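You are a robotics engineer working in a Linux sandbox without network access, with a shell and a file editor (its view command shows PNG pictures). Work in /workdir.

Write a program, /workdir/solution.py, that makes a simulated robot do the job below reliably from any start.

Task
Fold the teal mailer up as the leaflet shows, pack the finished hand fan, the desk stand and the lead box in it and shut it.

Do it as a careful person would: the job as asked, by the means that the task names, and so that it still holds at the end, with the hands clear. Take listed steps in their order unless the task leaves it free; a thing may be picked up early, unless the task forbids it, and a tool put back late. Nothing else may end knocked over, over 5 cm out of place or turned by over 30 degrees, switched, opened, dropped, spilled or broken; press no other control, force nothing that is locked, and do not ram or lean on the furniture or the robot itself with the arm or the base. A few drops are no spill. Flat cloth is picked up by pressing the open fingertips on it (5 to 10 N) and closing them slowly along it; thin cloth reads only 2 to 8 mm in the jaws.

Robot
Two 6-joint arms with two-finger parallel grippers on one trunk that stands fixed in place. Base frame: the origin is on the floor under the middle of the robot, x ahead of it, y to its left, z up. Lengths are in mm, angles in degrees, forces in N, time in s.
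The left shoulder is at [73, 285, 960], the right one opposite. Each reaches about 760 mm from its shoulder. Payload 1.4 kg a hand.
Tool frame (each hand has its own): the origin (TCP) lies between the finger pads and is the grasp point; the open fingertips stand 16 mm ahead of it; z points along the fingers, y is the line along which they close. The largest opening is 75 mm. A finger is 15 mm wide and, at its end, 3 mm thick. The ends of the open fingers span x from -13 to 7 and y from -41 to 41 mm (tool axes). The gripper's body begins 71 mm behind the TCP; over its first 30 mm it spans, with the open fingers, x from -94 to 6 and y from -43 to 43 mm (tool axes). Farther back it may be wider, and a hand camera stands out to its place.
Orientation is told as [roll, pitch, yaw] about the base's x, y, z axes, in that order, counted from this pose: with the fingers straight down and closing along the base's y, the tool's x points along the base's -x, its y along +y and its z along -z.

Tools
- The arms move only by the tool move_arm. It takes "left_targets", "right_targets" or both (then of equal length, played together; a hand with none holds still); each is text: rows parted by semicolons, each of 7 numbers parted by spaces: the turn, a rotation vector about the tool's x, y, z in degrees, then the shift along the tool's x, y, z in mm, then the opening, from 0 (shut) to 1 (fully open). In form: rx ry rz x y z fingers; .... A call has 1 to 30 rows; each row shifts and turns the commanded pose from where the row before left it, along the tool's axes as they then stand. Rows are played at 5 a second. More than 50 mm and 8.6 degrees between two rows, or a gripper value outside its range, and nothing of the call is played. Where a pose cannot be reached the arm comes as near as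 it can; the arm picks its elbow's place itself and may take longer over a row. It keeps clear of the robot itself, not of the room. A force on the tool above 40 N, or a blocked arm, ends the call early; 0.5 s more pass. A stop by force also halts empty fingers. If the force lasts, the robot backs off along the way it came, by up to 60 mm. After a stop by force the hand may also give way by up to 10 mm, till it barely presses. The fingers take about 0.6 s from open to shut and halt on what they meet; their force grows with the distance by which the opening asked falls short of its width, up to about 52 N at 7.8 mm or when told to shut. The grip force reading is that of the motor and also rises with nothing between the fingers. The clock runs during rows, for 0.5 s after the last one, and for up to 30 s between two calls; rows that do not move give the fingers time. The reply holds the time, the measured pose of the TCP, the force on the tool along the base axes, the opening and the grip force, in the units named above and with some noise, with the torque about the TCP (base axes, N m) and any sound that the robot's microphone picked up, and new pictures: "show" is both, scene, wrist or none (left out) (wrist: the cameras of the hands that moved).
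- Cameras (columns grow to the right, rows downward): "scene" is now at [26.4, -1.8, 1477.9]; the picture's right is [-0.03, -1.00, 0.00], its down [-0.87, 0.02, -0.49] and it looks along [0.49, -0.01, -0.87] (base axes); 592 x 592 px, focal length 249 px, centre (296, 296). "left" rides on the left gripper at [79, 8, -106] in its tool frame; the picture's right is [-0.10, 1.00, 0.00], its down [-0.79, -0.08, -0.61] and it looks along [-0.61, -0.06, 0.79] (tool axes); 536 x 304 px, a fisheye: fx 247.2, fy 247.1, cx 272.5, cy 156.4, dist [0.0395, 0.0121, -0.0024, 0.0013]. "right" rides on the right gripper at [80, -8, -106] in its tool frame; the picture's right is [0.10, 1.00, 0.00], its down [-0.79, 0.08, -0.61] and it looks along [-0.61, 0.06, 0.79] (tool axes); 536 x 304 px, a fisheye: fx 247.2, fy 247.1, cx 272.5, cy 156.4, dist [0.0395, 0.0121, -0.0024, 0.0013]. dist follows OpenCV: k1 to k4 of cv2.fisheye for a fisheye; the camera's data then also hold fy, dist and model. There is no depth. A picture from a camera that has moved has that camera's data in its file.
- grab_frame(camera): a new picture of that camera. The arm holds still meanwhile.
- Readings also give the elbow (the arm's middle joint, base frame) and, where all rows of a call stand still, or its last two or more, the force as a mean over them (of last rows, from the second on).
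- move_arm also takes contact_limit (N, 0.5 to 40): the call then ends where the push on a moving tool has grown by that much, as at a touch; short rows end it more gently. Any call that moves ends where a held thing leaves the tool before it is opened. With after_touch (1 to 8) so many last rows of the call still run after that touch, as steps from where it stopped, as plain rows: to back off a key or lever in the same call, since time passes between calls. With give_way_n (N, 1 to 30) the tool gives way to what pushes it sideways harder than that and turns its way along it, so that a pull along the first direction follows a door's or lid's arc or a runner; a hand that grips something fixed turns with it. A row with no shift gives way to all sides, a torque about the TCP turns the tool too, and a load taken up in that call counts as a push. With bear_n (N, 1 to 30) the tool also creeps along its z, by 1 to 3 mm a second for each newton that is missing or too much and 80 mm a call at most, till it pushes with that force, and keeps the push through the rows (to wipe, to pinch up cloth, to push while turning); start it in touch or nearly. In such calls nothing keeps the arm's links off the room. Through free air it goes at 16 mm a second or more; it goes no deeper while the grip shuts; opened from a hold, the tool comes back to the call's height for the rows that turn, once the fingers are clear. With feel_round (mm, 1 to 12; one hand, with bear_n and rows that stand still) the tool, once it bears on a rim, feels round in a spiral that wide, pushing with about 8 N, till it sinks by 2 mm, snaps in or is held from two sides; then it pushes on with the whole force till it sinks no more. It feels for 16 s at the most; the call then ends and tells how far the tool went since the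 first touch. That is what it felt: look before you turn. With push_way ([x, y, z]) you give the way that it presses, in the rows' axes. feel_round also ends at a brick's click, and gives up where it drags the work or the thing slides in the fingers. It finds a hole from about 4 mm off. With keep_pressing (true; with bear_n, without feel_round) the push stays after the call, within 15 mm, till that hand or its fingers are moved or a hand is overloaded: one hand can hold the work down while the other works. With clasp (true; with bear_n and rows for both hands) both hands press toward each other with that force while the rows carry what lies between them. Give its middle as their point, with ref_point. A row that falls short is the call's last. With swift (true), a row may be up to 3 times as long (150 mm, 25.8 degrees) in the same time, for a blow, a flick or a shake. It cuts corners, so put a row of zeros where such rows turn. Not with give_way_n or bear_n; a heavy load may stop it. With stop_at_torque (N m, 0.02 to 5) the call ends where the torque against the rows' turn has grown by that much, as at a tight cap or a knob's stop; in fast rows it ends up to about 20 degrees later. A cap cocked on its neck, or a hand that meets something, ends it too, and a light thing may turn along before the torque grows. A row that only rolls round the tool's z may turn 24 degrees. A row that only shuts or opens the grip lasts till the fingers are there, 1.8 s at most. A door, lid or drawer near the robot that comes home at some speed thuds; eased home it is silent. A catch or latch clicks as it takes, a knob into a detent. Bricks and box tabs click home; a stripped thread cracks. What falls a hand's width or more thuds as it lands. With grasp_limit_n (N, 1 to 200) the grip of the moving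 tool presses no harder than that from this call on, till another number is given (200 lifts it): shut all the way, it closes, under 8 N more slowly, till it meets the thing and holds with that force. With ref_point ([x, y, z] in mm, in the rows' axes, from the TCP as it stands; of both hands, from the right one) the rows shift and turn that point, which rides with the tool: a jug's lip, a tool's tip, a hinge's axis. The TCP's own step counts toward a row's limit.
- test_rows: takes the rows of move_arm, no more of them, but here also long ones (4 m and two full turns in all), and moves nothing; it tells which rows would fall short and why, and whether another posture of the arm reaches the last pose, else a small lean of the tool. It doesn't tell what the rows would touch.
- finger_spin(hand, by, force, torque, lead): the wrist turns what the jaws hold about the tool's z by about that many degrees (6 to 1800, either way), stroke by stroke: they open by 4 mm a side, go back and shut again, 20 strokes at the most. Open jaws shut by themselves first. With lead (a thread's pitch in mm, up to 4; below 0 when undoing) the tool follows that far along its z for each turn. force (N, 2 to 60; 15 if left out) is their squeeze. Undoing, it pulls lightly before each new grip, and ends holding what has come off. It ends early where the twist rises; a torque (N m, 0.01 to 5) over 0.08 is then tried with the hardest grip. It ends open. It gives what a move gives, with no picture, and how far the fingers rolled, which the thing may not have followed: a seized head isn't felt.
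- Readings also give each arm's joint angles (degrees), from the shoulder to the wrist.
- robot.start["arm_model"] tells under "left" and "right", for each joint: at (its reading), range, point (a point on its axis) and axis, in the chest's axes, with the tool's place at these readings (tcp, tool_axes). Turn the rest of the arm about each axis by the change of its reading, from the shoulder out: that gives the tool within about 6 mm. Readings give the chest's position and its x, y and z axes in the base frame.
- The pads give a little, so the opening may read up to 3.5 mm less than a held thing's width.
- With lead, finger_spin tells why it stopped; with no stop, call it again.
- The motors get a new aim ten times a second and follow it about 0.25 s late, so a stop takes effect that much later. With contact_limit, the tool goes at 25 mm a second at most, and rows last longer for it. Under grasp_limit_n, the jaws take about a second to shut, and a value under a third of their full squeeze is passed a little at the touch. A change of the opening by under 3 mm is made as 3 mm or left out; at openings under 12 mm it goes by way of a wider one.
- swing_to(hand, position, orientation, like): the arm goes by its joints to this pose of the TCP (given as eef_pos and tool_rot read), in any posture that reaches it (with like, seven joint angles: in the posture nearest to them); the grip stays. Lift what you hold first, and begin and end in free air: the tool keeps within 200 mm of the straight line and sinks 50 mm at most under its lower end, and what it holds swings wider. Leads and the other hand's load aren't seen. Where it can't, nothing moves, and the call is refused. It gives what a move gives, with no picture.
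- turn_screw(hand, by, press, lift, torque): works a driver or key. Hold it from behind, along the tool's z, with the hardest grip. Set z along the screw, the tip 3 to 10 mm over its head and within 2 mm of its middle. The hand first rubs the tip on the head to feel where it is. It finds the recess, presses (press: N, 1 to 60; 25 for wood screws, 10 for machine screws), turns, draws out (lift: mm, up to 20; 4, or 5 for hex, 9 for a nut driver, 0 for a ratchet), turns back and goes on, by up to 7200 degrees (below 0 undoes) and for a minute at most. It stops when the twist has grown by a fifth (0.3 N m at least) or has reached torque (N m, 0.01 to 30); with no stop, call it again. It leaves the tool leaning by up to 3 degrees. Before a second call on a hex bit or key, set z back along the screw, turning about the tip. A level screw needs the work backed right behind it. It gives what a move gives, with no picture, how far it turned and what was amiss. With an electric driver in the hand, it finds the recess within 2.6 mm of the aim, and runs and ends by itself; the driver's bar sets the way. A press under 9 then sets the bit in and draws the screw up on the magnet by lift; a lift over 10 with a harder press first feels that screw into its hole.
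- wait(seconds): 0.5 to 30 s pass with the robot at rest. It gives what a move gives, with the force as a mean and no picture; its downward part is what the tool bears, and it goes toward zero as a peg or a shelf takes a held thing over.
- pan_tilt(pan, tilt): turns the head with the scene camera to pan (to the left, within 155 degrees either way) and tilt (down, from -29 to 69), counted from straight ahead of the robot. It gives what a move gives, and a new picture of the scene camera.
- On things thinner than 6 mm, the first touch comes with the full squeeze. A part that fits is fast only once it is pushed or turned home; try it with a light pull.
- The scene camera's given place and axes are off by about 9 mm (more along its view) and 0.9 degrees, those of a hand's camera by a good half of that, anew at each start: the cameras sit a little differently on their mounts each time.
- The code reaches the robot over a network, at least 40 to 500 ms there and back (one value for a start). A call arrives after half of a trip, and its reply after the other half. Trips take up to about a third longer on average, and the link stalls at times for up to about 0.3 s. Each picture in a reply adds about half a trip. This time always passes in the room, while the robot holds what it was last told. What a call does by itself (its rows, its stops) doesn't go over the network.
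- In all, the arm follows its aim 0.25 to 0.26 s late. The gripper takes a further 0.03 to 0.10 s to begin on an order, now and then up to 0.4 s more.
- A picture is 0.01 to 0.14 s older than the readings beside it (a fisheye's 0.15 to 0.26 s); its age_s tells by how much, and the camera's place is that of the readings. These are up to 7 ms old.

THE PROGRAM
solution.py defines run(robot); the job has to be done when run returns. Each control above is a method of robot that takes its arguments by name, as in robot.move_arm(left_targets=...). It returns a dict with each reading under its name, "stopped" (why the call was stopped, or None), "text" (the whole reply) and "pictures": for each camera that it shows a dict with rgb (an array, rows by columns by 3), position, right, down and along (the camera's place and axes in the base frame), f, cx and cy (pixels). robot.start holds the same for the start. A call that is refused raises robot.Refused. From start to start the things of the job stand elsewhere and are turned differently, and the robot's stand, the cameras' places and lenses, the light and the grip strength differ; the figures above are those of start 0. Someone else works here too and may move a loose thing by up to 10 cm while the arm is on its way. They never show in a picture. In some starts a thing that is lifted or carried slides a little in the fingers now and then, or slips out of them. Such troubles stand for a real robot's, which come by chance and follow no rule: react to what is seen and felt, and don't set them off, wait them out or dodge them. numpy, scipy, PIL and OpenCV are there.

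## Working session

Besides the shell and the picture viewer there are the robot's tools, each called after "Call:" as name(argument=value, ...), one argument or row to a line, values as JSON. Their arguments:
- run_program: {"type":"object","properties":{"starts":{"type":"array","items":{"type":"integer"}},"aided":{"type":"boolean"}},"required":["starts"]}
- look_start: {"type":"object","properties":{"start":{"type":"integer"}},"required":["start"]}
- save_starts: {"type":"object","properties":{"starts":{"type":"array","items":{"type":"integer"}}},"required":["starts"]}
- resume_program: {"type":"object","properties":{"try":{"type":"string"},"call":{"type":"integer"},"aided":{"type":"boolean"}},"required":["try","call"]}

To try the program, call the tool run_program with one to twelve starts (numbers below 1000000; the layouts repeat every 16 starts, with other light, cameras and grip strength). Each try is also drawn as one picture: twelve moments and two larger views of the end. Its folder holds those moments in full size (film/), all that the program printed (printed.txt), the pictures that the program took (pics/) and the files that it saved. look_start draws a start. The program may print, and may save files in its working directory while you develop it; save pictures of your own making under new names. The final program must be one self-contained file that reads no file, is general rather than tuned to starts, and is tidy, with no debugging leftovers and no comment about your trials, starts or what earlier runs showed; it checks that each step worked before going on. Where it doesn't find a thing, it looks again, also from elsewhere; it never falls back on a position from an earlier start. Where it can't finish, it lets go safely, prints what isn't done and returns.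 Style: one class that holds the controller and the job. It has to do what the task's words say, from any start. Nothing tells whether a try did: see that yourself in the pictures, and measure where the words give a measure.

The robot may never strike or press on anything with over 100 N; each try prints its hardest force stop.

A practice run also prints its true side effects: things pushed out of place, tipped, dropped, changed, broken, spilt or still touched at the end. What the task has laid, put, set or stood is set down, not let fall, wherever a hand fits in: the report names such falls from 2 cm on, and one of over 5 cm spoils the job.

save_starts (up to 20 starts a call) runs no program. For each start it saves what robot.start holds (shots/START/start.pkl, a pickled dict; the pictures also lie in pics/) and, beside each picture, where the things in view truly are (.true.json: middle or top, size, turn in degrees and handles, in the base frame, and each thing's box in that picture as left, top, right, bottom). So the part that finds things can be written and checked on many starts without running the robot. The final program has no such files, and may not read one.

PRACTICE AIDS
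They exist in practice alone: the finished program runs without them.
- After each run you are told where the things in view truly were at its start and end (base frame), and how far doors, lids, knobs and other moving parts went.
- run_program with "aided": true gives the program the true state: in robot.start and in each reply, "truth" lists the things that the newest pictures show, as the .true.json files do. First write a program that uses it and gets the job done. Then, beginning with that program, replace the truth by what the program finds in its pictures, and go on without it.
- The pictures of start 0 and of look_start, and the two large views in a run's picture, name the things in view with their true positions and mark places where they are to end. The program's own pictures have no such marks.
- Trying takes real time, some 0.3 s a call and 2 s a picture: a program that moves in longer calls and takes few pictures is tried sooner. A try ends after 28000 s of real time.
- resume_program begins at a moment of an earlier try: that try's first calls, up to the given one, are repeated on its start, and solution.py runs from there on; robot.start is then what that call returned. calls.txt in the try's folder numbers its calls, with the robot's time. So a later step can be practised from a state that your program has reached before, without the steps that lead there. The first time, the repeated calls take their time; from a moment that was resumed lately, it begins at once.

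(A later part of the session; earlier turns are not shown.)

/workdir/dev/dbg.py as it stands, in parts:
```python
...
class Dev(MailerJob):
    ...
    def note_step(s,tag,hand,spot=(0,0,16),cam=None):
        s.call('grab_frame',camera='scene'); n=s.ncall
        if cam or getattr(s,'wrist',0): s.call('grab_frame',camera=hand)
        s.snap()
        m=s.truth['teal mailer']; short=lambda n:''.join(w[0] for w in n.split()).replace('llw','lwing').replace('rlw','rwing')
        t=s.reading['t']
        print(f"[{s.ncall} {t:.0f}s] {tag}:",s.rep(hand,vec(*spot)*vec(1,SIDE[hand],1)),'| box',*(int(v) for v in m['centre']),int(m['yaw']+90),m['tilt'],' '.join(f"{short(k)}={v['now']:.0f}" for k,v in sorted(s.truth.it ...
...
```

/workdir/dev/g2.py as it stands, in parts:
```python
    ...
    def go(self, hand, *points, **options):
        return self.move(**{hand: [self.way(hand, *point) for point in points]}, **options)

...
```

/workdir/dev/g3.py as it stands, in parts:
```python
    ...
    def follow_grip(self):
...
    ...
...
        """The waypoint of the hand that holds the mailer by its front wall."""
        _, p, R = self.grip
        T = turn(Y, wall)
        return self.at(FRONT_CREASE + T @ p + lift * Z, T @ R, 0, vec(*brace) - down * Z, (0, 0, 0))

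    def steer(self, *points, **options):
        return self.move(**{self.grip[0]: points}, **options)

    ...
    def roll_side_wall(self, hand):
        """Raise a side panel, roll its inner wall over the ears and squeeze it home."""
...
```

```bash
cd /workdir; cat dev/g2.py dev/g3.py
```

```text
    # ------------------------------------------------------------------ hand poses in the box frame

    def way(self, hand, point, lean, opening=None, push=(0, 0, 0), spot=TIP):
        """A waypoint that is told as for the left hand, and mirrored for the right one.

        The lean is (outward, toward the robot, camera turned outward); the spot of the tool
        comes to the point.
        """
        mirror = vec(1, SIDE[hand], 1)
        R = lean if np.ndim(lean) == 2 else leaning(*lean)
        return self.at(mirror * point, R * mirror * mirror[:, None], opening, mirror * push, mirror * spot)

    def go(self, hand, *points, **options):
        return self.move(**{hand: [self.way(hand, *point) for point in points]}, **options)

    def hold(self, hand, point, lean, force=11):
        """Press the box's floor down with the shut fingertips."""
        x, y = point
        self.go(hand, ((x, y + 40, 100), lean, 0), step=40)
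        self.land(hand, (x, y, 3), lean, 0, TIP)
        self.go(hand, ((x, y, 3), lean, 0, (0, 0, -force)), step=6)
        self.held = hand, (x, y), lean, force

    def let_go(self):
        hand, (x, y), lean, _ = self.held
        self.go(hand, ((x, y, 3), lean), ((x, y + 40, 100), lean), step=35)
        self.held = None

    def land(self, hand, point, lean, opening, spot, force=4):
        """Bring a spot of the tool down on what lies at a point, slowly at the end."""
        point, free = vec(*point), (0, 0, 0)
        self.go(hand, (point + 28 * Z, lean, opening, free, spot), step=22)
        self.go(hand, (point + 11 * Z, lean, opening, free, spot), step=9)
        self.go(hand, (point, lean, opening, (0, 0, -force), spot), step=3.5)

    def lift_edge(self, hand, hinge, outward, length, lean, opening, spot, force, angle):
        """Raise a flat panel to an angle by a fingertip that presses on its cut edge."""
        def way(a, push, beyond=0.0):
            return hinge + (length + beyond) * (outward * cosd(a) + Z * sind(a)), lean, opening, push, spot

        self.land(hand, way(0, 0, 8)[0], lean, opening, spot, 1.5)
        self.go(hand, way(0, -force[0] * outward - 1 * Z), step=4)
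        self.go(hand, *[way(a, -np.interp(a, (0, angle), force) * outward + Z * min(a / 8, 1.5))
                        for a in np.linspace(0, angle, 9)[1:]], step=4)
        self.note_step(f'edge {angle}', hand, spot)
        return way

    def pry(self, hand, hinge, outward, length, lean, spot, force):
        """Bend a flat panel so that it stays a little off the table and a fingertip gets under it."""
        way = self.lift_edge(hand, hinge, outward, length, lean, 1, spot, (force, 0.75 * force), 28)
        self.call('wait', seconds=1)
        self.go(hand, way(20, -0.5 * force * outward), way(12, (0, 0, 0), 12), step=6)
        self.note_step('left', hand, spot)

    def carry(self, x, y, yaw, grips):
        """Slide the mailer to a place with both hands, which are on it at the given waypoints."""
        def spots():
            return np.array([self.to_base(self.where(hand))[:2] for hand in HANDS])

        first, start = spots(), np.r_[self.origin[:2], self.yaw]
        aim = now = start
        for _ in range(3):
            rest = vec(x, y, yaw) - now
            if np.linalg.norm(rest * (1, 1, 3)) < 6:
                break
            ways = {hand: [] for hand in HANDS}
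            for *place, self.yaw in np.linspace(aim, aim + rest, 2 + int(abs(rest[2]) / 6))[1:]:
                self.origin = vec(*place, TABLE)
                for hand in HANDS:
                    p, R, opening, push = self.way(hand, *grips[hand])
                    drag = p - (ways[hand] or [self.goal[hand]])[-1][0]
                    ways[hand].append((p, R, opening, push + 3.5 * drag / (np.linalg.norm(drag) + 2)))
            self.move(**ways, step=10)
            aim, last = aim + rest, spots()
            spin = np.angle(complex(*(last[1] - last[0])) / complex(*(first[1] - first[0])), deg=True)
            now = np.r_[last.mean(0) + turn(Z, spin)[:2, :2] @ (start[:2] - first.mean(0)), start[2] + spin]
            self.debug('carried', now)
        self.origin, self.yaw = vec(*now[:2], TABLE), now[2]
        self.move(**{hand: [self.way(hand, *grips[hand])] for hand in HANDS}, step=10)

    def both(self, *points, **options):
        return self.move(**{hand: [self.way(hand, *point) for point in points] for hand in HANDS}, **options)

    def slide_box(self, x, y, yaw=0.0, half=150):
        """Slide the mailer over the table under the shut fingertips of both hands."""
        lean = (20, 5, 85)
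        self.both(((-15, half + 50, 110), lean, 0), step=40)
        self.both(((-15, half, 30), lean), step=22)
        self.both(((-15, half, 14), lean), step=9)
        press = ((-15, half, 3), lean, 0, (0, 0, -5))
        self.both(press, step=3.5)
        self.carry(x, y, yaw, {hand: press for hand in HANDS})
        self.note_step('slid', 'left')
        self.both(((-15, half, 3), lean), ((-15, half + 50, 110), lean), step=25)

    def relax(self, hand):
        """Take the hand's present pose as its goal, so that it no longer pulls."""
        self.move(**{hand: [(*self.pose(hand), None, np.zeros(3))]})

    @staticmethod
    def on_wing(wall, wing, twist, opening=0.0, push=(0, 0, 0), back=0.0, lid=0.0):
        """The waypoint of a hand that has the lid by a wing, at these angles of back wall and wing."""
        R = turn(Z, -twist) @ turn(X, -90) @ DOWN
        point = vec(0, 101.7, 0) + turn(X, wing) @ (vec(73, 36 if twist < 10 else 30, 0) - back * R[:, 2])
        T = turn(Y, -wall - lid)
        return vec(64 + 65 * cosd(wall), 0, 1.5 + 65 * sind(wall)) + T @ point, T @ turn(X, wing) @ R, opening, push, (0, 0, 4)

    @staticmethod
    def on_front_wall(wall, opening=0.0, push=(0, 0, 0), back=0.0, tilt=0.0, flat=0.0):
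        """The waypoint of a hand that has the front wall, with the floor tilted up about the back wall's crease."""
        R = turn(Y, tilt + wall - 90) @ leaning(33, 0, 90)
        point = vec(64, 0, 1.5) + turn(Y, tilt) @ (vec(-128, 68, 0) + 44 * vec(-cosd(wall - flat), 0, sind(wall - flat)))
        return point - back * R[:, 2], R, opening, push, (0, 0, 4)

    def pinch(self, hand, point):
        """Shut the fingers at a waypoint, and tell whether card is between them."""
        self.go(hand, point, point, point)
        return 1 < self.reading[hand + '_opening'] < 6

    def take_wing(self, hand):
        """Pry up one of the lid's wings and pinch it."""
        way = self.on_wing
        self.hold(OTHER[hand], (190, 70), (25, 15, 60))
        twist = np.interp(self.origin[0], (315, 385), (-12, -20))
        hinge, steep = vec(206, 101.7, 0), way(0, 73, twist)[1]
        self.go(hand, ((197, 170, 70), steep, 1, (0, 0, 0), OUTER_TIP), step=40)
        self.pry(hand, hinge, Y, 56.3, steep, OUTER_TIP, 8)
        self.lift_edge(hand, hinge, Y, 54, steep, 0.4, (0, 15, 16), (5, 1), 48)
        self.go(hand, way(0, 58, twist, 0.2, back=20), way(0, 58, twist, 0.2), step=6)
        if not self.pinch(hand, way(0, 58, twist)):
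            raise Failed('the wing was missed')
        self.note_step('pinch', hand)
        self.let_go()
        return twist

    def lift_back_wall(self, hand, twist):
        """Raise lid and back wall half way, and take the wing anew with the hand turned for the rest."""
        way = self.on_wing
        self.go(hand, *[way(a, np.interp(a, (20, 45, 65), (58, 45, 30)), twist,
                            push=min(a / 25, 2 + a / 60) * vec(-sind(a), 0, cosd(a))) for a in np.linspace(5, 60, 12)], step=12)
        self.call('wait', seconds=3)
        self.note_step('bw 60', hand)
        self.go(hand, way(42, 35, twist), way(42, 35, twist, 0.16), way(42, 35, twist, 0.16), way(42, 32, 21, 0.16, back=-10), step=10)
        if not self.pinch(hand, way(42, 32, 21, back=-10)):
            raise Failed('the wing slipped')
        self.note_step('regrip', hand, cam=1)

    def overbend_back_wall(self, hand):
        """Bend the back wall so far that it springs back to about upright."""
        def way(wall, down, ahead):
            return self.on_wing(wall, np.interp(wall, (45, 65, 90, 150), (30, 15, -3, -12)), 21,
                                push=ahead * vec(-sind(wall), 0, cosd(wall)) - down * Z, lid=np.interp(wall, (135, 160), (0, -7)))

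        for part in np.array_split(np.linspace(54, 160, 18), 4):
            self.go(hand, *[way(a, np.interp(a, (70, 95), (0, 7)), 2 + a / 60) for a in part], step=12)
            self.note_step(f'bw {part[-1]:.0f}', hand)
        self.call('wait', seconds=6)
        self.note_step('held', hand)
        self.go(hand, *[way(a, (a - 80) / 12, 0) for a in (150, 130, 115, 100, 90)], step=18)
        self.note_step('back', hand)

    def raise_back_wall(self, hand):
        twist = self.take_wing(hand)
        self.hold(OTHER[hand], (4, 166), (23, 18, -50))
        self.note_step('holder', OTHER[hand])
        self.lift_back_wall(hand, twist)
        self.overbend_back_wall(hand)

    def note_grip(self, hand):
        """Note how the hand lies on the front wall while the floor is on the table."""
        p, R = self.pose(hand)
        R = self.axes().T @ R
        normal = R[:, 1] * np.sign(R[0, 1])
        T = turn(Y, math.degrees(math.atan2(normal[0], normal[2])))
        self.grip = hand, T.T @ (self.to_box(p) - FRONT_CREASE), T.T @ R

    def follow_grip(self):
        """Tell the mailer's place from the hand that holds its front wall."""
        hand, p, R = self.grip
        place, axes = self.pose(hand)
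        normal = axes @ R.T @ Z
        self.yaw = math.degrees(math.atan2(normal[1], normal[0]))
        self.origin = (place - axes @ R.T @ p - self.axes() @ FRONT_CREASE) * (1, 1, 0) + TABLE * Z
        self.debug('  grip says', self.origin, round(self.yaw, 1))

    def steady(self, wall=88, down=8, lift=0, brace=(0, 0, 0)):
        """The waypoint of the hand that holds the mailer by its front wall."""
        _, p, R = self.grip
        T = turn(Y, wall)
        return self.at(FRONT_CREASE + T @ p + lift * Z, T @ R, 0, vec(*brace) - down * Z, (0, 0, 0))

    def steer(self, *points, **options):
        return self.move(**{self.grip[0]: points}, **options)

    def shift_box(self, x, y):
        """Slide the mailer to a place by its front wall, square to the robot."""
        self.steer(self.steady(down=2), step=10)
        self.origin, self.yaw = vec(x, y, TABLE), 0.0
        self.steer(self.steady(down=2), self.steady(), step=14)
        self.locate()
        self.note_grip(self.grip[0])
        self.steer(self.steady())

    def raise_front_wall(self, hand):
        """Tip the mailer back by its lid, take the front wall, set the floor down and bend the wall past upright."""
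        other, way = OTHER[hand], self.on_front_wall
        self.let_go()
        self.origin, self.yaw = vec(345, 10 * SIDE[hand], TABLE), 0.0
        self.go(other, *[self.on_wing(a, np.interp(a, (38, 80), (25, 0)), 21) for a in (78, 64, 50, 38)], step=14)
        self.note_step('tipped', other)
        away = [self.way(other, *self.on_wing(38, 25, 21, 0.3, back=back)) for back in (0, 0, 50)]
        self.locate()
        tilt = self.tilt
        bend = 56 - tilt
        self.go(hand, way(bend, 0.9, back=80, tilt=tilt, flat=0.8 * bend), step=40)
        self.go(hand, way(bend, 0.9, tilt=tilt, flat=0.8 * bend), step=12)
        self.note_step('round', hand, cam=1)
        if not self.pinch(hand, way(bend, tilt=tilt, flat=0.4 * bend)):
            raise Failed('the front wall was missed')
        self.note_step('front pinch', hand)
        self.move(**{other: away + [self.way(other, (110, 290, 170), (35, 10, 20))]}, step=25)
        self.note_step('released', hand)
        self.go(hand, *[way(90 - (90 - bend) * t / tilt, tilt=t, push=(0, 0, 9 * t / tilt - 9)) for t in np.linspace(tilt, 0, 5)[1:]], step=12)
        self.locate()
        self.note_grip(hand)
        self.note_step('down', hand)
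        self.steer(*[self.steady(a, 9) for a in (90, 100, 108)], step=10)
        self.call('wait', seconds=5)
        self.note_step('fw 120', hand)
        self.steer(self.steady(100, 6), self.steady(90, 4), step=14)
        self.note_step('fw 90', hand)

    def fold_ears(self, hand):
        """Push the two ears on this hand's side far in, so that they spring back to about square."""
        for end, first, last in ((1, (46, 30, -15), (42, 36, -40)), (-1, (20, 8, 80), (32, 24, 30))):
            def way(a, radius=44, up=0.0, force=0.0):
                along, inward = vec(-end * sind(a), cosd(a), 0), vec(-end * cosd(a), -sind(a), 0)
                lean = first + (vec(*last) - first) * np.clip(a / 135, 0, 1)
                return vec(64 * end, 109.8, 32 + up) + radius * along - 7 * inward, lean, 0, force * inward

            self.go(hand, ((60 * end, 235, 115), first, 0), ((103 * end, 205, 50), first), step=35)
            self.go(hand, way(-35, 54), *[way(a, force=1 + a / 60) for a in np.linspace(0, 146 + 7 * end, 10)], step=12)
            self.call('wait', seconds=4)
            self.note_step(f'ear {end}', hand, cam=1)
            self.go(hand, way(120), way(90, up=15), ((0, 185, 95), last), step=20)
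            self.note_step('ear left', hand)

    def roll_side_wall(self, hand):
        """Raise a side panel, roll its inner wall over the ears and squeeze it home."""
        def way(outer, top, lean, opening=0.0, reach=43.0, force=0.0, off=3.0):
            angles = outer + top * vec(0, 0.5, 1)
            along = np.array([vec(0, cosd(a), sind(a)) for a in angles])
            normal = np.cross(X, along[2])
            point = vec(-22, 113.3, 1.5) + vec(65, 6.7, reach) @ along - off * normal
            return point, (lean, 18, 0), opening, force * normal, (0, -37.5 * opening, 16)

        lean = (52, 10, 0)
        self.go(hand, ((-35, 280, 110), lean, 0), step=35)
        self.steer(self.steady(down=0, lift=48), step=14)
        self.go(hand, ((-35, 275, 14), lean), ((-35, 228, 12), lean), step=14)
        self.note_step('under', hand, cam=1)
        self.move(**{hand: [self.way(hand, (-35, 222, 22), lean)], self.grip[0]: [self.steady(70, down=7)]}, step=10)
        self.note_step('lowered', hand, cam=1)
        self.go(hand, way(25, 6, 52, off=10), way(45, 18, 50, off=6), way(65, 28, 42, force=1), step=12)
        self.note_step('65', hand)
        self.go(hand, way(82, 38, 32, force=1), step=12)
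        self.steer(self.steady(down=9), step=12)
        self.follow_grip()
        self.go(hand, way(90, 55, 18, 0.5, force=1.5), step=12)
        self.note_step('90', hand)
        self.go(hand, way(90, 75, 2, 0.9, force=2), way(90, 95, -12, 1, force=3), step=10)
        self.note_step('over', hand, cam=1)
        self.go(hand, way(90, 110, -12, 1, force=4), way(90, 122, -10, 0.95, force=4), step=8)
        self.note_step('astride', hand, cam=1)
        final = (-22, 110, 24), (0, 18, 0), 0, (0, 0, -3)
        self.go(hand, *[((-22, y, z), (lean, 18, 0), opening, (0, 0, -3))
                        for y, z, lean, opening in ((103, 32, -9, 0.8), (104, 29, -7, 0.62), (106, 26, -4, 0.42), (108, 24, -2, 0.22))], step=8)
        self.note_step('closing', hand, cam=1)
        self.go(hand, final, final, final, step=8)
        self.note_step('squeezed', hand, cam=1)
        self.call('wait', seconds=2)
        self.go(hand, ((-22, 110, 24), (0, 18, 0), 0.5), ((-22, 110, 24), (0, 18, 0), 0.5), step=8)
        self.note_step('opened', hand, cam=1)
        self.go(hand, ((-40, 115, 110), (0, 18, 0)), ((-40, 260, 150), (20, 10, 0)), step=30)
        self.note_step('left', hand)
```

```bash
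cd /workdir; cat dev/dbg.py dev/mk.py dev/e16.py dev/e17.py
```

```text
import pickle, time, base64
np.set_printoptions(precision=1, suppress=True, linewidth=200)
_log=open('log.txt','w')
def print(*a):
    _log.write(' '.join(map(str,a))+'\n'); _log.flush()
KEEP=None
class Dev(MailerJob):
    ncall=0
    def __init__(s,robot,state=None):
        s.truth={}; s.rec=[]; s.snaps={}
        super().__init__(robot); s.note(robot.start)
        if state:
            s.__dict__.update(pickle.loads(base64.b64decode(state)))
    def note(s,r):
        for t in r.get('truth') or []: s.truth[t['name'].replace('teal mailer ','')]=dict(t,t=r.get('t'),n=s.ncall+1)
    def snap(s):
        s.snaps[s.ncall]=pickle.dumps({k:v for k,v in s.__dict__.items() if k not in('robot','reading','rec','snaps')})
    def call(s,control,**a):
        r=super().call(control,**a); s.note(r); s.ncall+=1
        extra=[l for l in r['text'].split('\n') if not l.startswith(('t:','left_','right_','chest','head','left joints','right joints','stops so far'))]
        if r.get('stopped') or (extra and control!='grab_frame'): print('  #',s.ncall,control,extra or r.get('stopped'))
        s.rec.append(dict(n=s.ncall,control=control,args=a,cmd=dict(s.command),goal=dict(s.goal),push=dict(s.push),heading=dict(s.heading),r={k:v for k,v in r.items() if k!='pictures'},pics={k:{a:b for a,b in v.items() if a!='rgb'} for k,v in r.get('pictures',{}).items()},box=(s.origin,s.yaw)))
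        if (r.get('stopped') and 'force' in r['stopped'] or 'out of reach' in r['text']) and not getattr(s,'tough',0): raise RuntimeError('stop')
        return r
    def mark(s,tag):
        s.snap(); print('== MARK',tag,'call',s.ncall,'t',s.reading['t'])
    def save(s):
        pickle.dump(dict(rec=s.rec,snaps=s.snaps),open('rec.pkl','wb'))
    def ang(s,tag=''):
        t=s.reading['t']; m=s.truth.get('teal mailer')
        if not m: return
        short=lambda n:''.join(w[0] for w in n.split())
        print(f'[{s.ncall}]',tag,'| box',*(int(v) for v in m['centre']),int(m['yaw']+90),m['tilt'],' '.join(f"{short(n)}={v['now']:.0f}" for n,v in sorted(s.truth.items()) if 'now' in v and v['t']==t and abs(v['now'])>=1))
    def rep(s,h,spot=(0,0,16)):
        p,R=s.pose(h); g,G=s.goal[h]
        return f"{h[0]} {s.where(h,spot)} e={s.axes().T@(p+R@vec(*spot)-g-G@vec(*spot))} r={np.linalg.norm(to_rotvec(R@G.T)):.1f} F={s.axes().T@vec(*s.reading[h+'_wrist_force'])} o={s.reading[h+'_opening']}"
    def note_step(s,tag,hand,spot=(0,0,16),cam=None):
        s.call('grab_frame',camera='scene'); n=s.ncall
        if cam or getattr(s,'wrist',0): s.call('grab_frame',camera=hand)
        s.snap()
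        m=s.truth['teal mailer']; short=lambda n:''.join(w[0] for w in n.split()).replace('llw','lwing').replace('rlw','rwing')
        t=s.reading['t']
        print(f"[{s.ncall} {t:.0f}s] {tag}:",s.rep(hand,vec(*spot)*vec(1,SIDE[hand],1)),'| box',*(int(v) for v in m['centre']),int(m['yaw']+90),m['tilt'],' '.join(f"{short(k)}={v['now']:.0f}" for k,v in sorted(s.truth.items()) if 'now' in v and v.get('n',0)>=n and abs(v['now'])>=2))
    def debug(s,*a): print(*a)
    def truebox(s):
        m=s.truth['teal mailer']; s.origin=vec(*m['centre'][:2],TABLE)+getattr(s,'dO',0); s.yaw=m['yaw']+90+getattr(s,'dY',0)
    def locate(s):
        s.call('grab_frame',camera='scene'); s.truebox(); s.tilt=s.truth['teal mailer']['tilt']; s.origin=s.to_base((-64*(1-cosd(s.tilt)),0,0))
    def tie(s):
        m=s.truth['teal mailer']; s.dO=s.origin-vec(*m['centre'][:2],TABLE); s.dY=s.yaw-m['yaw']-90; print('tie',s.dO,s.dY)
def run(robot):
    s=Dev(robot,globals().get('STATE'))
    try: exp(s)
    except Exception:
        import traceback,sys; e=sys.exc_info(); print('EXC',repr(e[1]),[f'{f.name}:{f.lineno}' for f in traceback.extract_tb(e[2])])
    s.mark('end'); s.save()
#!/usr/bin/env python3
# mk.py exp.py [run_dir call]  -> builds a development solution.py
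import sys,pickle,base64,glob
src=''.join(open(f).read() for f in sorted(glob.glob('/workdir/dev/g[0-8].py')))+open('/workdir/dev/dbg.py').read()+'\n'+open('/workdir/dev/'+sys.argv[1]).read()
if len(sys.argv)>2:
    run=sorted(glob.glob(f'/workdir/runs/{sys.argv[2]}*'))[0]
    sn=pickle.load(open(run+'/rec.pkl','rb'))['snaps']; n=int(sys.argv[3]) if len(sys.argv)>3 else max(sn)
    src+='\nSTATE=%r\n'%base64.b64encode(sn[n]).decode(); print(run.split('/')[-1],'call',n)
open('/workdir/solution.py','w').write(src); compile(src,'s','exec')
def exp(s):
    s.truebox(); s.raise_front_wall('right'); s.shift_box(375,-40); s.note_step('shifted','right'); s.fold_ears('left'); s.roll_side_wall('left')
def exp(s):
    h='left'; w=s.on_wing
    s.steer(s.steady(70)); s.follow_grip()
    s.go(h,((60,260,170),(45,10,20),0.7),w(72,6,21,0.7,back=55),step=35); s.go(h,w(72,6,21,0.7),step=14)
    s.pinch(h,w(72,6,21)); s.note_step('wing',h)
    for top in (100,116):
        s.go(h,*[w(a,-4,21,push=2*vec(-sind(a),0,cosd(a))) for a in np.linspace(80,top,4)],step=12); s.call('wait',seconds=4); s.note_step(f'top {top}',h)
        s.go(h,w(top,-4,21,0.8),w(top,-4,21,0.8),w(92,-4,21,0.8),w(84,-4,21,0.8),step=12); s.note_step('free',h)
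        s.call('wait',seconds=8); s.note_step('later',h)
        if top<110: s.pinch(h,w(80,0,21))
    s.go(h,w(84,-4,21,0.8,back=60),((20,270,150),(45,10,20),0),step=25); s.note_step('away',h)
    s.roll_side_wall('left')
```

```bash
cd /workdir; cat runs/049_start0/log.txt; ls runs/049_start0 runs/049_start0/pics | tail -50; cat dev/sheet.py dev/tr.py
```

```text
  grip says [369.6 -36.6 740. ] 0.3
[138 228s] wing: l [105.5 118.6 129.9] e=[ 2.  -1.8  0.6] r=0.3 F=[ 0.9 -0.1  0.3] o=2.1 | box 365 -34 742 2 0 bw=72 fw=69 lbe=82 lwing=5 rbe=-8
[141 236s] top 100: l [ 45.2 120.1 136. ] e=[ 3.2 -0.3  2.6] r=0.2 F=[2.9 1.  0.6] o=2.1 | box 364 -33 743 2 2 bw=92 fw=71 lbe=82 lfe=68 lwing=-4 l=7
[143 238s] free: l [ 85.1 120.6 135.2] e=[5.9 0.2 0.9] r=1.6 F=[-2.5 -1.8 -0.1] o=59.7 | box 364 -33 741 2 0 bw=87 fw=69 lbe=82 l=3 rbe=-8
[145 247s] later: l [ 80.5 121.1 136.2] e=[1.3 0.7 1.8] r=0.3 F=[-2.7 -0.1  0. ] o=59.7 | box 364 -33 741 2 0 bw=87 fw=69 lbe=82 l=3 rbe=-8
[149 256s] top 116: l [ 17.4 119.3 131.4] e=[10.8 -1.1  9.2] r=2.6 F=[3.7 0.3 2.6] o=2.1 | box 362 -32 745 2 3 fw=72 lbe=82 lfe=68 lwing=-4 l=24
[151 259s] free: l [ 84.2 118.9 134.9] e=[ 4.9 -1.5  0.5] r=1.7 F=[-2.1 -1.3 -0.6] o=59.7 | box 362 -32 741 2 0 bw=83 fw=69 lbe=82 lfe=68 lwing=4 l=11
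[153 268s] later: l [ 79.1 120.2 135.9] e=[-0.2 -0.3  1.6] r=0.5 F=[-2.2 -1.3 -0.4] o=59.7 | box 362 -32 741 2 0 bw=83 fw=69 lbe=82 lfe=68 lwing=4 l=11
[155 272s] away: l [ 20.7 266.7 152.5] e=[ 0.7 -3.3  2.5] r=1.1 F=[ 2.5  0.4 -0.4] o=0.0 | box 362 -32 741 2 0 bw=79 fw=69 lfe=68 l=10 rbe=-8
[160 278s] under: l [-32.5 231.4  11.4] e=[ 2.5  3.4 -0.6] r=0.2 F=[ 0.8  4.1 -1.8] o=0.0 | box 362 -36 765 1 21 bw=78 fw=67 lbe=82 lfe=68 rbe=-8
[163 281s] lowered: l [-29.5 225.   20.6] e=[ 5.5  3.  -1.4] r=1.2 F=[ 1.8  4.1 -1.1] o=0.0 | box 360 -38 742 0 0 bw=78 fw=71 lbe=82 lfe=68 liw=7 low=10 lwt=8 rbe=-8
[165 285s] 65: l [-22.8 141.4 112.3] e=[-0.8 -1.4  2.2] r=0.8 F=[-0.1  0.1 -1.9] o=0.0 | box 363 -38 742 0 0 bw=78 fw=70 lbe=84 lfe=81 liw=7 low=70 lwt=8
  grip says [377.7 -36.1 740. ] -1.0
[169 290s] 90: l [-28.5  89.4  96. ] e=[-7.4 -5.2  2.1] r=2.5 F=[-2.7  1.1  1.9] o=38.0 | box 373 -32 741 0 0 fw=86 lbe=93 lfe=90 liw=13 low=90 lwt=41 l=10
[172 292s] over: l [-24.9  91.4  78. ] e=[ -1.7 -10.5   0. ] r=2.6 F=[-2.2  0.7  2.8] o=75.0 | box 373 -32 741 0 0 fw=86 lbe=93 lfe=89 liw=25 low=88 lwt=69 l=10
[175 294s] astride: l [-24.1  99.7  53.1] e=[-1.1 -4.8 -2.5] r=1.0 F=[ 0.6 -3.4  1.3] o=71.1 | box 373 -32 741 0 0 bw=79 fw=86 lbe=89 lfe=89 liw=65 low=87 lwt=58
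[178 297s] closing: l [-23.5 107.5  29.7] e=[-1.5 -0.5  5.7] r=1.4 F=[-0.4  0.6  6.1] o=19.8 | box 373 -33 741 0 0 bw=81 fw=86 lbe=90 lfe=90 liw=115 low=90 lwt=51
[181 299s] squeezed: l [-23.9 112.4  28.9] e=[-1.9  2.4  4.9] r=0.8 F=[0.3 0.  5.8] o=8.2 | box 373 -33 741 0 0 bw=82 fw=86 lbe=90 lfe=90 liw=122 low=90 lwt=57
[185 303s] opened: l [-19.2 105.5  29.5] e=[ 2.8 -4.5  5.5] r=1.4 F=[ 0.2 -1.4 -0.7] o=37.2 | box 373 -33 741 0 0 bw=82 fw=86 lbe=89 lfe=89 liw=102 low=88 lwt=50
[187 306s] left: l [-34.3 261.6 151.6] e=[5.7 1.6 1.6] r=2.4 F=[-1.4 -0.   0.2] o=37.2 | box 373 -32 741 0 0 bw=82 fw=86 liw=70 lwt=35 l=10 rbe=-8
== MARK end call 187 t 306.2
175_scene.json
175_scene.png
178_scene.json
178_scene.png
180_scene.json
180_scene.png
182_scene.json
182_scene.png
186_scene.json
186_scene.png
188_scene.json
188_scene.png
190_scene.json
190_scene.png
192_scene.json
192_scene.png
196_scene.json
196_scene.png
197_left.json
197_left.png
199_scene.json
199_scene.png
200_left.json
200_left.png
202_scene.json
202_scene.png
206_scene.json
206_scene.png
208_scene.json
208_scene.png
209_left.json
209_left.png
211_scene.json
211_scene.png
212_left.json
212_left.png
214_scene.json
214_scene.png
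215_left.json
215_left.png
217_scene.json
217_scene.png
218_left.json
218_left.png
221_scene.json
221_scene.png
222_left.json
222_left.png
224_scene.json
224_scene.png
import cv2,numpy as np,glob,sys,os
# sheet.py run cam first last [x0 y0 x1 y1 scale] 
run=sorted(glob.glob(f'/workdir/runs/{int(sys.argv[1]):03d}_*'))[0]; cam=sys.argv[2]
sel=sys.argv[3]
fs=sorted(glob.glob(f'{run}/pics/*_{cam}.png'),key=lambda f:int(os.path.basename(f).split('_')[0]))
num=lambda f:int(os.path.basename(f).split('_')[0])
if ':' in sel:
    a,b,*st=map(int,sel.split(':')); fs=[f for f in fs if a<=num(f)<=b][::st[0] if st else 1]
else:
    fs=[f for f in fs if num(f) in map(int,sel.split(','))]
crop=list(map(float,sys.argv[4:9])) if len(sys.argv)>4 else None
ims=[]
for f in fs:
    im=cv2.imread(f)
    if 'scene' not in f: im=cv2.rotate(im,cv2.ROTATE_180)
    if crop:
        x0,y0,x1,y1=map(int,crop[:4]); im=cv2.resize(im[y0:y1,x0:x1],None,fx=crop[4],fy=crop[4],interpolation=cv2.INTER_CUBIC)
    im=(255*(im/255.)**0.8).astype(np.uint8)
    cv2.putText(im,os.path.basename(f)[:-4],(3,14),0,0.5,(0,255,255),1); ims.append(im)
n=max(1,min(len(ims),1400//ims[0].shape[1]))
while len(ims)%n: ims.append(ims[0]*0)
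out=np.vstack([np.hstack(ims[i:i+n]) for i in range(0,len(ims),n)])
cv2.imwrite('/workdir/view/'+os.environ.get('O','a')+'.png',out); print(len(fs),out.shape)
import pickle,sys,glob,numpy as np
run=sorted(glob.glob(f'/workdir/runs/{int(sys.argv[1]):03d}_*'))[0]
R=pickle.load(open(run+'/rec.pkl','rb'))['rec']
for r in R:
    if r['n'] in map(int,sys.argv[2].split(',')):
        T={t['name'].replace('teal mailer ',''):t for t in r['r'].get('truth') or []}; c=np.array(T['teal mailer']['centre'])
        print(r['n'],c,'; '.join(f"{k} {np.round(np.array(t['centre'])-c).astype(int).tolist()} {t.get('now','')} tilt{t.get('tilt')}" for k,t in T.items() if any(w in k for w in sys.argv[3:])))
```

View /workdir/start0/pics/000_scene.png

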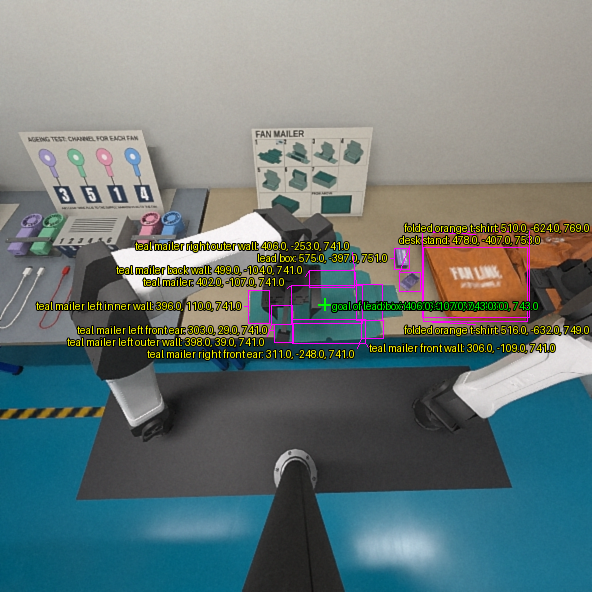

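```bash
cd /workdir; cat > dev/e18.py <<'EOF'
def exp(s):
    h='left'; s.tough=1
    P=lambda y,z,lean,o,f: ((-22,y,z),(lean,18,0),o,f)
    s.steer(s.steady(90,9)); s.note_step('fw90',h)
    s.go(h,P(110,27,0,0.2,(0,4,-6)),P(110,27,0,0.2,(0,5,-10)),step=6); s.note_step('push 10',h)
    s.go(h,P(110,26,0,0.2,(0,8,-16)),step=6); s.note_step('push 16',h)
    s.go(h,P(110,26,0,0,(0,5,-16)),P(110,26,0,0,(0,5,-16)),P(110,26,0,0,(0,5,-16)),step=6,grasp_limit_n=8); s.note_step('grip 8',h)
    s.go(h,P(110,26,-8,0,(0,5,-16)),step=6); s.note_step('lean -8',h)
    s.go(h,P(110,26,8,0,(0,5,-16)),step=6); s.note_step('lean 8',h)
    s.go(h,P(110,26,0,0,(0,0,-16)),P(110,26,0,0,(0,0,-16)),step=6,grasp_limit_n=200); s.note_step('hard',h,cam=1)
    s.go(h,P(110,26,0,0,(0,0,0)),P(110,26,0,0.5,(0,0,0)),P(110,26,0,0.5,(0,0,0)),step=6); s.note_step('open',h,cam=1)
EOF
python3 dev/mk.py e18.py 049_start0 178
```

```text
049_start0 call 178
```

Call:
resume_program(
  try="049_start0",
  call=178,
  aided=true,
)

```text
start 0: the program ran to its end; ended at 314 s after 18 calls; force stops 0; side effects: fan box front is still touched; fan box left inner is still touched; picture: runs/050_start0/film.png
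truly, at the start (base frame, mm): teal mailer middle [402.0, -107.0, 741.0], turned -88.0 degrees; finished hand fan middle [641.0, 224.0, 762.0], turned 95.0 degrees; teal mailer inside top [406.0, -107.0, 743.0], turned -88.0 degrees; desk stand middle [478.0, -407.0, 753.0], turned -51.0 degrees; lead box middle [575.0, -397.0, 751.0], turned 175.0 degrees; teal mailer left front ear middle [303.0, 29.0, 741.0], turned to -0.0 degrees (shut 90.0, open 0.0); teal mailer front wall middle [306.0, -109.0, 741.0], turned to 0.0 degrees (shut 90.0, open 0.0); teal mailer left outer wall middle [398.0, 39.0, 741.0], turned to 0.0 degrees (shut 90.0, open 0.0); teal mailer left wall top middle [397.0, 75.0, 741.0], turned to 0.0 degrees (shut 90.0, open 0.0); teal mailer left inner wall middle [396.0, 110.0, 741.0], turned to 0.0 degrees (shut 90.0, open 0.0); teal mailer left back ear middle [493.0, 35.0, 741.0], turned to 0.0 degrees (shut 90.0, open 0.0); folded orange t-shirt middle [510.0, -624.0, 769.0], turned -89.0 degrees; teal mailer right front ear middle [311.0, -248.0, 741.0], turned to -0.0 degrees (shut 90.0, open 0.0); folded orange t-shirt middle [516.0, -632.0, 749.0], turned -91.0 degrees; teal mailer back wall middle [499.0, -104.0, 741.0], turned to -0.0 degrees (shut 90.0, open 0.0); teal mailer right outer wall middle [406.0, -253.0, 741.0], turned to 0.0 degrees (shut 90.0, open 0.0)
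truly, at the end (base frame, mm): teal mailer middle [369.0, -24.0, 743.0], turned -88.0 degrees; finished hand fan middle [641.0, 224.0, 762.0], turned 95.0 degrees; teal mailer inside top [373.0, -24.0, 745.0], turned -88.0 degrees; lead box middle [575.0, -397.0, 751.0], turned 175.0 degrees; teal mailer left front ear middle [331.0, 85.0, 774.0], turned to 89.5 degrees (shut 90.0, open 0.0); teal mailer left outer wall middle [367.0, 90.0, 775.0], turned to 88.9 degrees (shut 90.0, open 0.0); teal mailer left inner wall middle [367.0, 73.0, 782.0], turned to 106.1 degrees (shut 90.0, open 0.0); teal mailer left wall top middle [367.0, 88.0, 810.0], turned to 52.0 degrees (shut 90.0, open 0.0); teal mailer front wall middle [305.0, -25.0, 776.0], turned to 89.3 degrees (shut 90.0, open 0.0); teal mailer left back ear middle [406.0, 88.0, 776.0], turned to 89.4 degrees (shut 90.0, open 0.0); teal mailer right front ear middle [310.0, -164.0, 776.0], turned to 1.0 degrees (shut 90.0, open 0.0); teal mailer right outer wall middle [373.0, -170.0, 744.0], turned to 0.3 degrees (shut 90.0, open 0.0); teal mailer back wall middle [438.0, -22.0, 775.0], turned to 83.0 degrees (shut 90.0, open 0.0); teal mailer right wall top middle [374.0, -206.0, 745.0], turned to 1.0 degrees (shut 90.0, open 0.0); teal mailer left lid wing middle [436.0, 105.0, 869.0], turned to 1.0 degrees (shut 90.0, open 0.0); teal mailer right back ear middle [445.0, -160.0, 773.0], turned to -8.1 degrees (shut 90.0, open 0.0)
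truly, parts that move: teal mailer left front ear turns from 90 (shut) to 0 (open) degrees: -0 at the start, -0 to 91.3 on the way, 89.5 at the end; teal mailer front wall turns from 90 (shut) to 0 (open) degrees: 0 at the start, 0 to 89.8 on the way, 89.3 at the end; teal mailer left outer wall turns from 90 (shut) to 0 (open) degrees: 0 at the start, 0 to 90.5 on the way, 88.9 at the end; teal mailer left wall top turns from 90 (shut) to 0 (open) degrees: 0 at the start, 0 to 69.3 on the way, 52 at the end; teal mailer left inner wall turns from 90 (shut) to 0 (open) degrees: 0 at the start, 0 to 121.2 on the way, 106.1 at the end; teal mailer left back ear turns from 90 (shut) to 0 (open) degrees: 0 at the start, 0 to 94.7 on the way, 89.4 at the end; teal mailer right front ear turns from 90 (shut) to 0 (open) degrees: -0 at the start, -0 to 1.1 on the way, 1 at the end; teal mailer back wall turns from 90 (shut) to 0 (open) degrees: -0 at the start, -0 to 92.1 on the way, 83 at the end
```

```bash
cd /workdir; cat runs/050_start0/log.txt
```

```text
[180 298s] fw90: l [-23.7 108.7  29.7] e=[-1.7  0.7  5.7] r=1.0 F=[0.7 1.  4.6] o=17.9 | box 373 -33 741 0 0 bw=81 fw=90 lbe=90 lfe=90 liw=115 low=90 lwt=53
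  # 181 move_arm ['stopped in row 1 (left hand): the held thing left the tool; the commanded pose is now the measured one']
[182 300s] push 10: l [-22.8 110.7  28.3] e=[0. 0. 0.] r=0.0 F=[-0.5  1.3  0.9] o=13.7 | box 373 -33 741 0 0 bw=82 fw=90 lbe=90 lfe=90 liw=121 low=90 lwt=52
[184 303s] push 16: l [-33.8 125.8   9.4] e=[-11.8  15.8 -16.6] r=2.9 F=[ 0.4 -7.6  7.5] o=13.7 | box 368 -26 742 2 0 bw=82 fw=90 lbe=90 lfe=90 liw=120 low=90 lwt=60
[186 305s] grip 8: l [-34.1 123.7   9. ] e=[-12.1  13.7 -17. ] r=2.5 F=[ 0.2 -3.1  6.1] o=9.2 | box 368 -25 742 2 0 bw=83 fw=90 lbe=90 lfe=90 liw=119 low=90 lwt=60
[188 307s] lean -8: l [-31.5 121.4   8.9] e=[ -9.5  11.4 -17.1] r=3.5 F=[ 0.7  0.2 11.1] o=14.0 | box 370 -28 741 1 0 bw=83 fw=90 lbe=90 lfe=90 liw=117 low=90 lwt=62
[190 309s] lean 8: l [-34.5 123.4   4.2] e=[-12.5  13.4 -21.8] r=4.0 F=[ 1.7 -7.2  5.8] o=12.0 | box 368 -24 742 2 0 bw=83 fw=90 lbe=90 lfe=90 liw=116 low=90 lwt=62
[193 310s] hard: l [-34.1 122.3   5.1] e=[-12.1  12.3 -20.9] r=4.1 F=[-1.1  4.9  7.9] o=8.6 | box 370 -24 743 2 1 bw=83 fw=90 lbe=90 lfe=90 liw=116 low=90 lwt=64
[196 314s] open: l [-31.3 111.8  11.4] e=[ -9.3   1.8 -14.6] r=2.8 F=[ 0.4 -0.9 -1.5] o=37.6 | box 369 -24 743 2 1 bw=83 fw=89 lbe=89 lfe=90 liw=106 low=89 lwt=52 rbe=-8
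== MARK end call 196 t 313.8
```

```bash
cd /workdir; cat > dev/e18.py <<'EOF'
def exp(s):
    h='left'; w=s.on_wing; s.tough=1
    s.go(h,w(86,-4,21,0.8,back=65),step=20); s.note_step('back',h)
    s.go(h,((60,290,150),w(86,-4,21)[1],0.8),((0,300,130),(52,10,0),0),step=30); s.note_step('away',h)
    s.roll_side_wall('left')
EOF
python3 - <<'EOF'
import re
p='/workdir/dev/g3.py'; t=open(p).read()
t=t.replace("self.steer(self.steady(down=9), step=12)\n        self.follow_grip()","self.steer(self.steady(90, down=9), step=12)\n        self.follow_grip()")
open(p,'w').write(t)
EOF
python3 dev/mk.py e18.py 049_start0 145
```

```text
049_start0 call 145
```

Call:
resume_program(
  try="049_start0",
  call=145,
  aided=true,
)

```text
start 0: the program ran to its end; ended at 249 s after 2 calls; force stops 0; side effects: fan box front is still touched; picture: runs/051_start0/film.png
truly, at the start (base frame, mm): teal mailer middle [402.0, -107.0, 741.0], turned -88.0 degrees; finished hand fan middle [641.0, 224.0, 762.0], turned 95.0 degrees; teal mailer inside top [406.0, -107.0, 743.0], turned -88.0 degrees; desk stand middle [478.0, -407.0, 753.0], turned -51.0 degrees; lead box middle [575.0, -397.0, 751.0], turned 175.0 degrees; teal mailer left front ear middle [303.0, 29.0, 741.0], turned to -0.0 degrees (shut 90.0, open 0.0); teal mailer front wall middle [306.0, -109.0, 741.0], turned to 0.0 degrees (shut 90.0, open 0.0); teal mailer left outer wall middle [398.0, 39.0, 741.0], turned to 0.0 degrees (shut 90.0, open 0.0); teal mailer left wall top middle [397.0, 75.0, 741.0], turned to 0.0 degrees (shut 90.0, open 0.0); teal mailer left inner wall middle [396.0, 110.0, 741.0], turned to 0.0 degrees (shut 90.0, open 0.0); teal mailer left back ear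 middle [493.0, 35.0, 741.0], turned to 0.0 degrees (shut 90.0, open 0.0); folded orange t-shirt middle [510.0, -624.0, 769.0], turned -89.0 degrees; teal mailer right front ear middle [311.0, -248.0, 741.0], turned to -0.0 degrees (shut 90.0, open 0.0); folded orange t-shirt middle [516.0, -632.0, 749.0], turned -91.0 degrees; teal mailer back wall middle [499.0, -104.0, 741.0], turned to -0.0 degrees (shut 90.0, open 0.0); teal mailer right outer wall middle [406.0, -253.0, 741.0], turned to 0.0 degrees (shut 90.0, open 0.0)
truly, at the end (base frame, mm): teal mailer middle [364.0, -33.0, 741.0], turned -88.0 degrees; finished hand fan middle [641.0, 224.0, 762.0], turned 95.0 degrees; teal mailer inside top [368.0, -33.0, 743.0], turned -88.0 degrees; desk stand middle [478.0, -407.0, 753.0], turned -51.0 degrees; lead box middle [575.0, -397.0, 751.0], turned 175.0 degrees; teal mailer front wall middle [288.0, -36.0, 772.0], turned to 69.1 degrees (shut 90.0, open 0.0); teal mailer right front ear middle [293.0, -174.0, 771.0], turned to 1.1 degrees (shut 90.0, open 0.0); teal mailer left lid wing middle [427.0, 95.0, 870.0], turned to 0.7 degrees (shut 90.0, open 0.0); teal mailer right outer wall middle [368.0, -179.0, 742.0], turned to 0.4 degrees (shut 90.0, open 0.0); teal mailer right wall top middle [369.0, -215.0, 742.0], turned to 1.0 degrees (shut 90.0, open 0.0); teal mailer back wall middle [429.0, -31.0, 774.0], turned to 86.8 degrees (shut 90.0, open 0.0); teal mailer left back ear middle [397.0, 82.0, 774.0], turned to 81.7 degrees (shut 90.0, open 0.0); teal mailer right back ear middle [438.0, -169.0, 772.0], turned to -8.2 degrees (shut 90.0, open 0.0); teal mailer right inner wall middle [370.0, -250.0, 743.0], turned to -0.0 degrees (shut 90.0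, open 0.0); teal mailer lid middle [431.0, -31.0, 869.0], turned to 3.2 degrees (shut 90.0, open 0.0); teal mailer right lid wing middle [435.0, -157.0, 870.0], turned to 0.2 degrees (shut 90.0, open 0.0)
truly, parts that move: teal mailer left front ear turns from 90 (shut) to 0 (open) degrees: -0 at the start, -0 to 68.3 on the way, 68.2 at the end; teal mailer front wall turns from 90 (shut) to 0 (open) degrees: 0 at the start, 0 to 86.2 on the way, 69.1 at the end; teal mailer left outer wall turns from 90 (shut) to 0 (open) degrees: 0 at the start, 0 to 0.2 on the way, 0.1 at the end; teal mailer left wall top turns from 90 (shut) to 0 (open) degrees: 0 at the start, 0 to 0.4 on the way, 0.4 at the end; teal mailer left inner wall turns from 90 (shut) to 0 (open) degrees: 0 at the start, 0 to 0 on the way, -0 at the end; teal mailer left back ear turns from 90 (shut) to 0 (open) degrees: 0 at the start, 0 to 81.8 on the way, 81.7 at the end; teal mailer right front ear turns from 90 (shut) to 0 (open) degrees: -0 at the start, -0 to 1.1 on the way, 1.1 at the end; teal mailer back wall turns from 90 (shut) to 0 (open) degrees: -0 at the start, -0 to 92.1 on the way, 86.8 at the end
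```

```bash
cd /workdir; cat runs/051_start0/log.txt
```

```text
[147 248s] back: l [ 84.5 179.7 160.8] e=[ 4.  -1.3  3.1] r=0.5 F=[-2.8 -0.8  0.6] o=59.7 | box 364 -33 741 2 0 bw=87 fw=69 lbe=82 l=3 rbe=-8
EXC Failed('the left hand cannot reach [440. 214. 900.]') ['run:839', 'exp:847', 'go:515', 'move:260', 'aim:269', 'joints_for:223', 'within_reach:133']
== MARK end call 147 t 248.4
```

```bash
cd /workdir; cat > dev/e18.py <<'EOF'
def exp(s):
    h='left'; w=s.on_wing; s.tough=1
    s.go(h,((50,230,160),(55,15,10),0.8),((0,280,120),(52,10,0),0),step=30); s.note_step('away',h)
    s.roll_side_wall('left')
EOF
python3 dev/mk.py e18.py 051_start0 147
```

```text
051_start0 call 147
```

Call:
resume_program(
  try="051_start0",
  call=147,
  aided=true,
)

```text
start 0: the program ran to its end; ended at 286 s after 34 calls; force stops 0; side effects: fan box front is still touched; picture: runs/052_start0/film.png
truly, at the start (base frame, mm): teal mailer middle [402.0, -107.0, 741.0], turned -88.0 degrees; finished hand fan middle [641.0, 224.0, 762.0], turned 95.0 degrees; teal mailer inside top [406.0, -107.0, 743.0], turned -88.0 degrees; desk stand middle [478.0, -407.0, 753.0], turned -51.0 degrees; lead box middle [575.0, -397.0, 751.0], turned 175.0 degrees; teal mailer left front ear middle [303.0, 29.0, 741.0], turned to -0.0 degrees (shut 90.0, open 0.0); teal mailer front wall middle [306.0, -109.0, 741.0], turned to 0.0 degrees (shut 90.0, open 0.0); teal mailer left outer wall middle [398.0, 39.0, 741.0], turned to 0.0 degrees (shut 90.0, open 0.0); teal mailer left wall top middle [397.0, 75.0, 741.0], turned to 0.0 degrees (shut 90.0, open 0.0); teal mailer left inner wall middle [396.0, 110.0, 741.0], turned to 0.0 degrees (shut 90.0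, open 0.0); teal mailer left back ear middle [493.0, 35.0, 741.0], turned to 0.0 degrees (shut 90.0, open 0.0); folded orange t-shirt middle [510.0, -624.0, 769.0], turned -89.0 degrees; teal mailer right front ear middle [311.0, -248.0, 741.0], turned to -0.0 degrees (shut 90.0, open 0.0); folded orange t-shirt middle [516.0, -632.0, 749.0], turned -91.0 degrees; teal mailer back wall middle [499.0, -104.0, 741.0], turned to -0.0 degrees (shut 90.0, open 0.0); teal mailer right outer wall middle [406.0, -253.0, 741.0], turned to 0.0 degrees (shut 90.0, open 0.0)
truly, at the end (base frame, mm): teal mailer middle [370.0, -33.0, 741.0], turned -89.0 degrees; finished hand fan middle [641.0, 224.0, 762.0], turned 95.0 degrees; teal mailer inside top [374.0, -33.0, 743.0], turned -89.0 degrees; desk stand middle [478.0, -407.0, 753.0], turned -51.0 degrees; lead box middle [575.0, -397.0, 751.0], turned 175.0 degrees; teal mailer front wall middle [305.0, -33.0, 774.0], turned to 89.3 degrees (shut 90.0, open 0.0); teal mailer right front ear middle [307.0, -172.0, 773.0], turned to 1.1 degrees (shut 90.0, open 0.0); teal mailer right outer wall middle [371.0, -179.0, 742.0], turned to 0.3 degrees (shut 90.0, open 0.0); teal mailer right wall top middle [372.0, -214.0, 742.0], turned to 1.0 degrees (shut 90.0, open 0.0); teal mailer back wall middle [438.0, -32.0, 774.0], turned to 82.0 degrees (shut 90.0, open 0.0); teal mailer right back ear middle [444.0, -170.0, 772.0], turned to -8.1 degrees (shut 90.0, open 0.0); teal mailer left wall top middle [368.0, 123.0, 795.0], turned to 32.3 degrees (shut 90.0, open 0.0); teal mailer right inner wall middle [372.0, -250.0, 743.0], turned to -0.0 degrees (shut 90.0, open 0.0); teal mailer left inner wall middle [369.0, 95.0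, 813.0], turned to 69.3 degrees (shut 90.0, open 0.0); teal mailer lid middle [449.0, -32.0, 868.0], turned to 2.3 degrees (shut 90.0, open 0.0); teal mailer right lid wing middle [451.0, -158.0, 869.0], turned to 0.2 degrees (shut 90.0, open 0.0)
truly, parts that move: teal mailer left front ear turns from 90 (shut) to 0 (open) degrees: -0 at the start, -0 to 91.4 on the way, 89.4 at the end; teal mailer front wall turns from 90 (shut) to 0 (open) degrees: 0 at the start, 0 to 89.3 on the way, 89.3 at the end; teal mailer left outer wall turns from 90 (shut) to 0 (open) degrees: 0 at the start, 0 to 90.6 on the way, 88.1 at the end; teal mailer left wall top turns from 90 (shut) to 0 (open) degrees: 0 at the start, 0 to 64.1 on the way, 32.3 at the end; teal mailer left inner wall turns from 90 (shut) to 0 (open) degrees: 0 at the start, 0 to 122.9 on the way, 69.3 at the end; teal mailer left back ear turns from 90 (shut) to 0 (open) degrees: 0 at the start, 0 to 97.4 on the way, 89.2 at the end; teal mailer right front ear turns from 90 (shut) to 0 (open) degrees: -0 at the start, -0 to 1.1 on the way, 1.1 at the end; teal mailer back wall turns from 90 (shut) to 0 (open) degrees: -0 at the start, -0 to 86.8 on the way, 82 at the end
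```

```bash
cd /workdir; cat runs/052_start0/log.txt
```

```text
[149 252s] away: l [  3.5 278.1 123.1] e=[ 3.5 -1.9  3.1] r=0.8 F=[0.2 0.4 0.8] o=0.0 | box 363 -33 741 2 0 bw=87 fw=69 l=3 rbe=-8
[154 259s] under: l [-33.4 231.7  10.7] e=[ 1.6  3.7 -1.3] r=0.3 F=[ 1.5  3.2 -2.2] o=0.0 | box 361 -35 766 1 21 bw=78 fw=66 lbe=82 lfe=68 rbe=-8
[157 262s] lowered: l [-30.5 225.   20.4] e=[ 4.5  3.  -1.6] r=1.0 F=[ 1.6  2.5 -2.8] o=0.0 | box 357 -39 742 0 0 bw=77 fw=71 lbe=82 lfe=68 liw=7 low=10 lwt=7 rbe=-8
[159 265s] 65: l [-22.9 142.  113.1] e=[-0.9 -0.8  3. ] r=0.7 F=[-0.2  2.3 -1.9] o=0.0 | box 363 -38 742 0 0 bw=77 fw=70 lbe=84 lfe=81 liw=7 low=70 lwt=8
  grip says [375.9 -35.9 740. ] -1.0
[163 270s] 90: l [-28.5  89.4  96.7] e=[-7.5 -5.1  2.9] r=2.3 F=[-2.6  1.3  1.8] o=38.0 | box 371 -33 741 0 0 bw=77 fw=89 lbe=94 lfe=90 liw=13 low=90 l=2 rbe=-8
[166 272s] over: l [-24.4  88.2  77.6] e=[ -1.2 -13.7  -0.4] r=3.5 F=[-1.8  0.2  1.4] o=75.0 | box 371 -33 741 0 0 bw=78 fw=89 lbe=92 lfe=89 liw=30 low=87 lwt=64 l=2 rbe=-8
[169 274s] astride: l [-24.6  98.   54.1] e=[-1.6 -6.4 -1.5] r=1.3 F=[ 0.9 -3.1  1.3] o=71.2 | box 371 -33 741 0 0 bw=78 fw=89 lbe=89 lfe=89 liw=68 low=87 lwt=52 rbe=-8
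[172 277s] closing: l [-23.5 105.3  38.9] e=[-1.5 -2.7 14.9] r=1.9 F=[-1.9  1.5 10.1] o=24.6 | box 371 -33 741 0 0 bw=79 fw=89 lbe=90 lfe=90 liw=115 low=90 lwt=41 rbe=-8
[175 278s] squeezed: l [-24.  108.7  38.8] e=[-2.  -1.3 14.8] r=1.5 F=[-0.4  1.  11.6] o=17.2 | box 371 -33 741 0 0 bw=80 fw=89 lbe=90 lfe=90 liw=117 low=90 lwt=47 rbe=-8
[179 283s] opened: l [-18.1 104.1  36.9] e=[ 3.9 -5.9 12.9] r=2.4 F=[-1.6 -0.1  1.4] o=37.4 | box 371 -33 741 0 0 bw=82 fw=89 lbe=89 lfe=89 liw=101 low=88 lwt=44 rbe=-8
[181 286s] left: l [-34.3 262.  152.6] e=[5.7 2.  2.6] r=2.5 F=[-1.5  0.1 -0.5] o=37.4 | box 370 -33 741 1 0 bw=82 fw=89 liw=69 lwt=32 l=2 rbe=-8
== MARK end call 181 t 285.8
```

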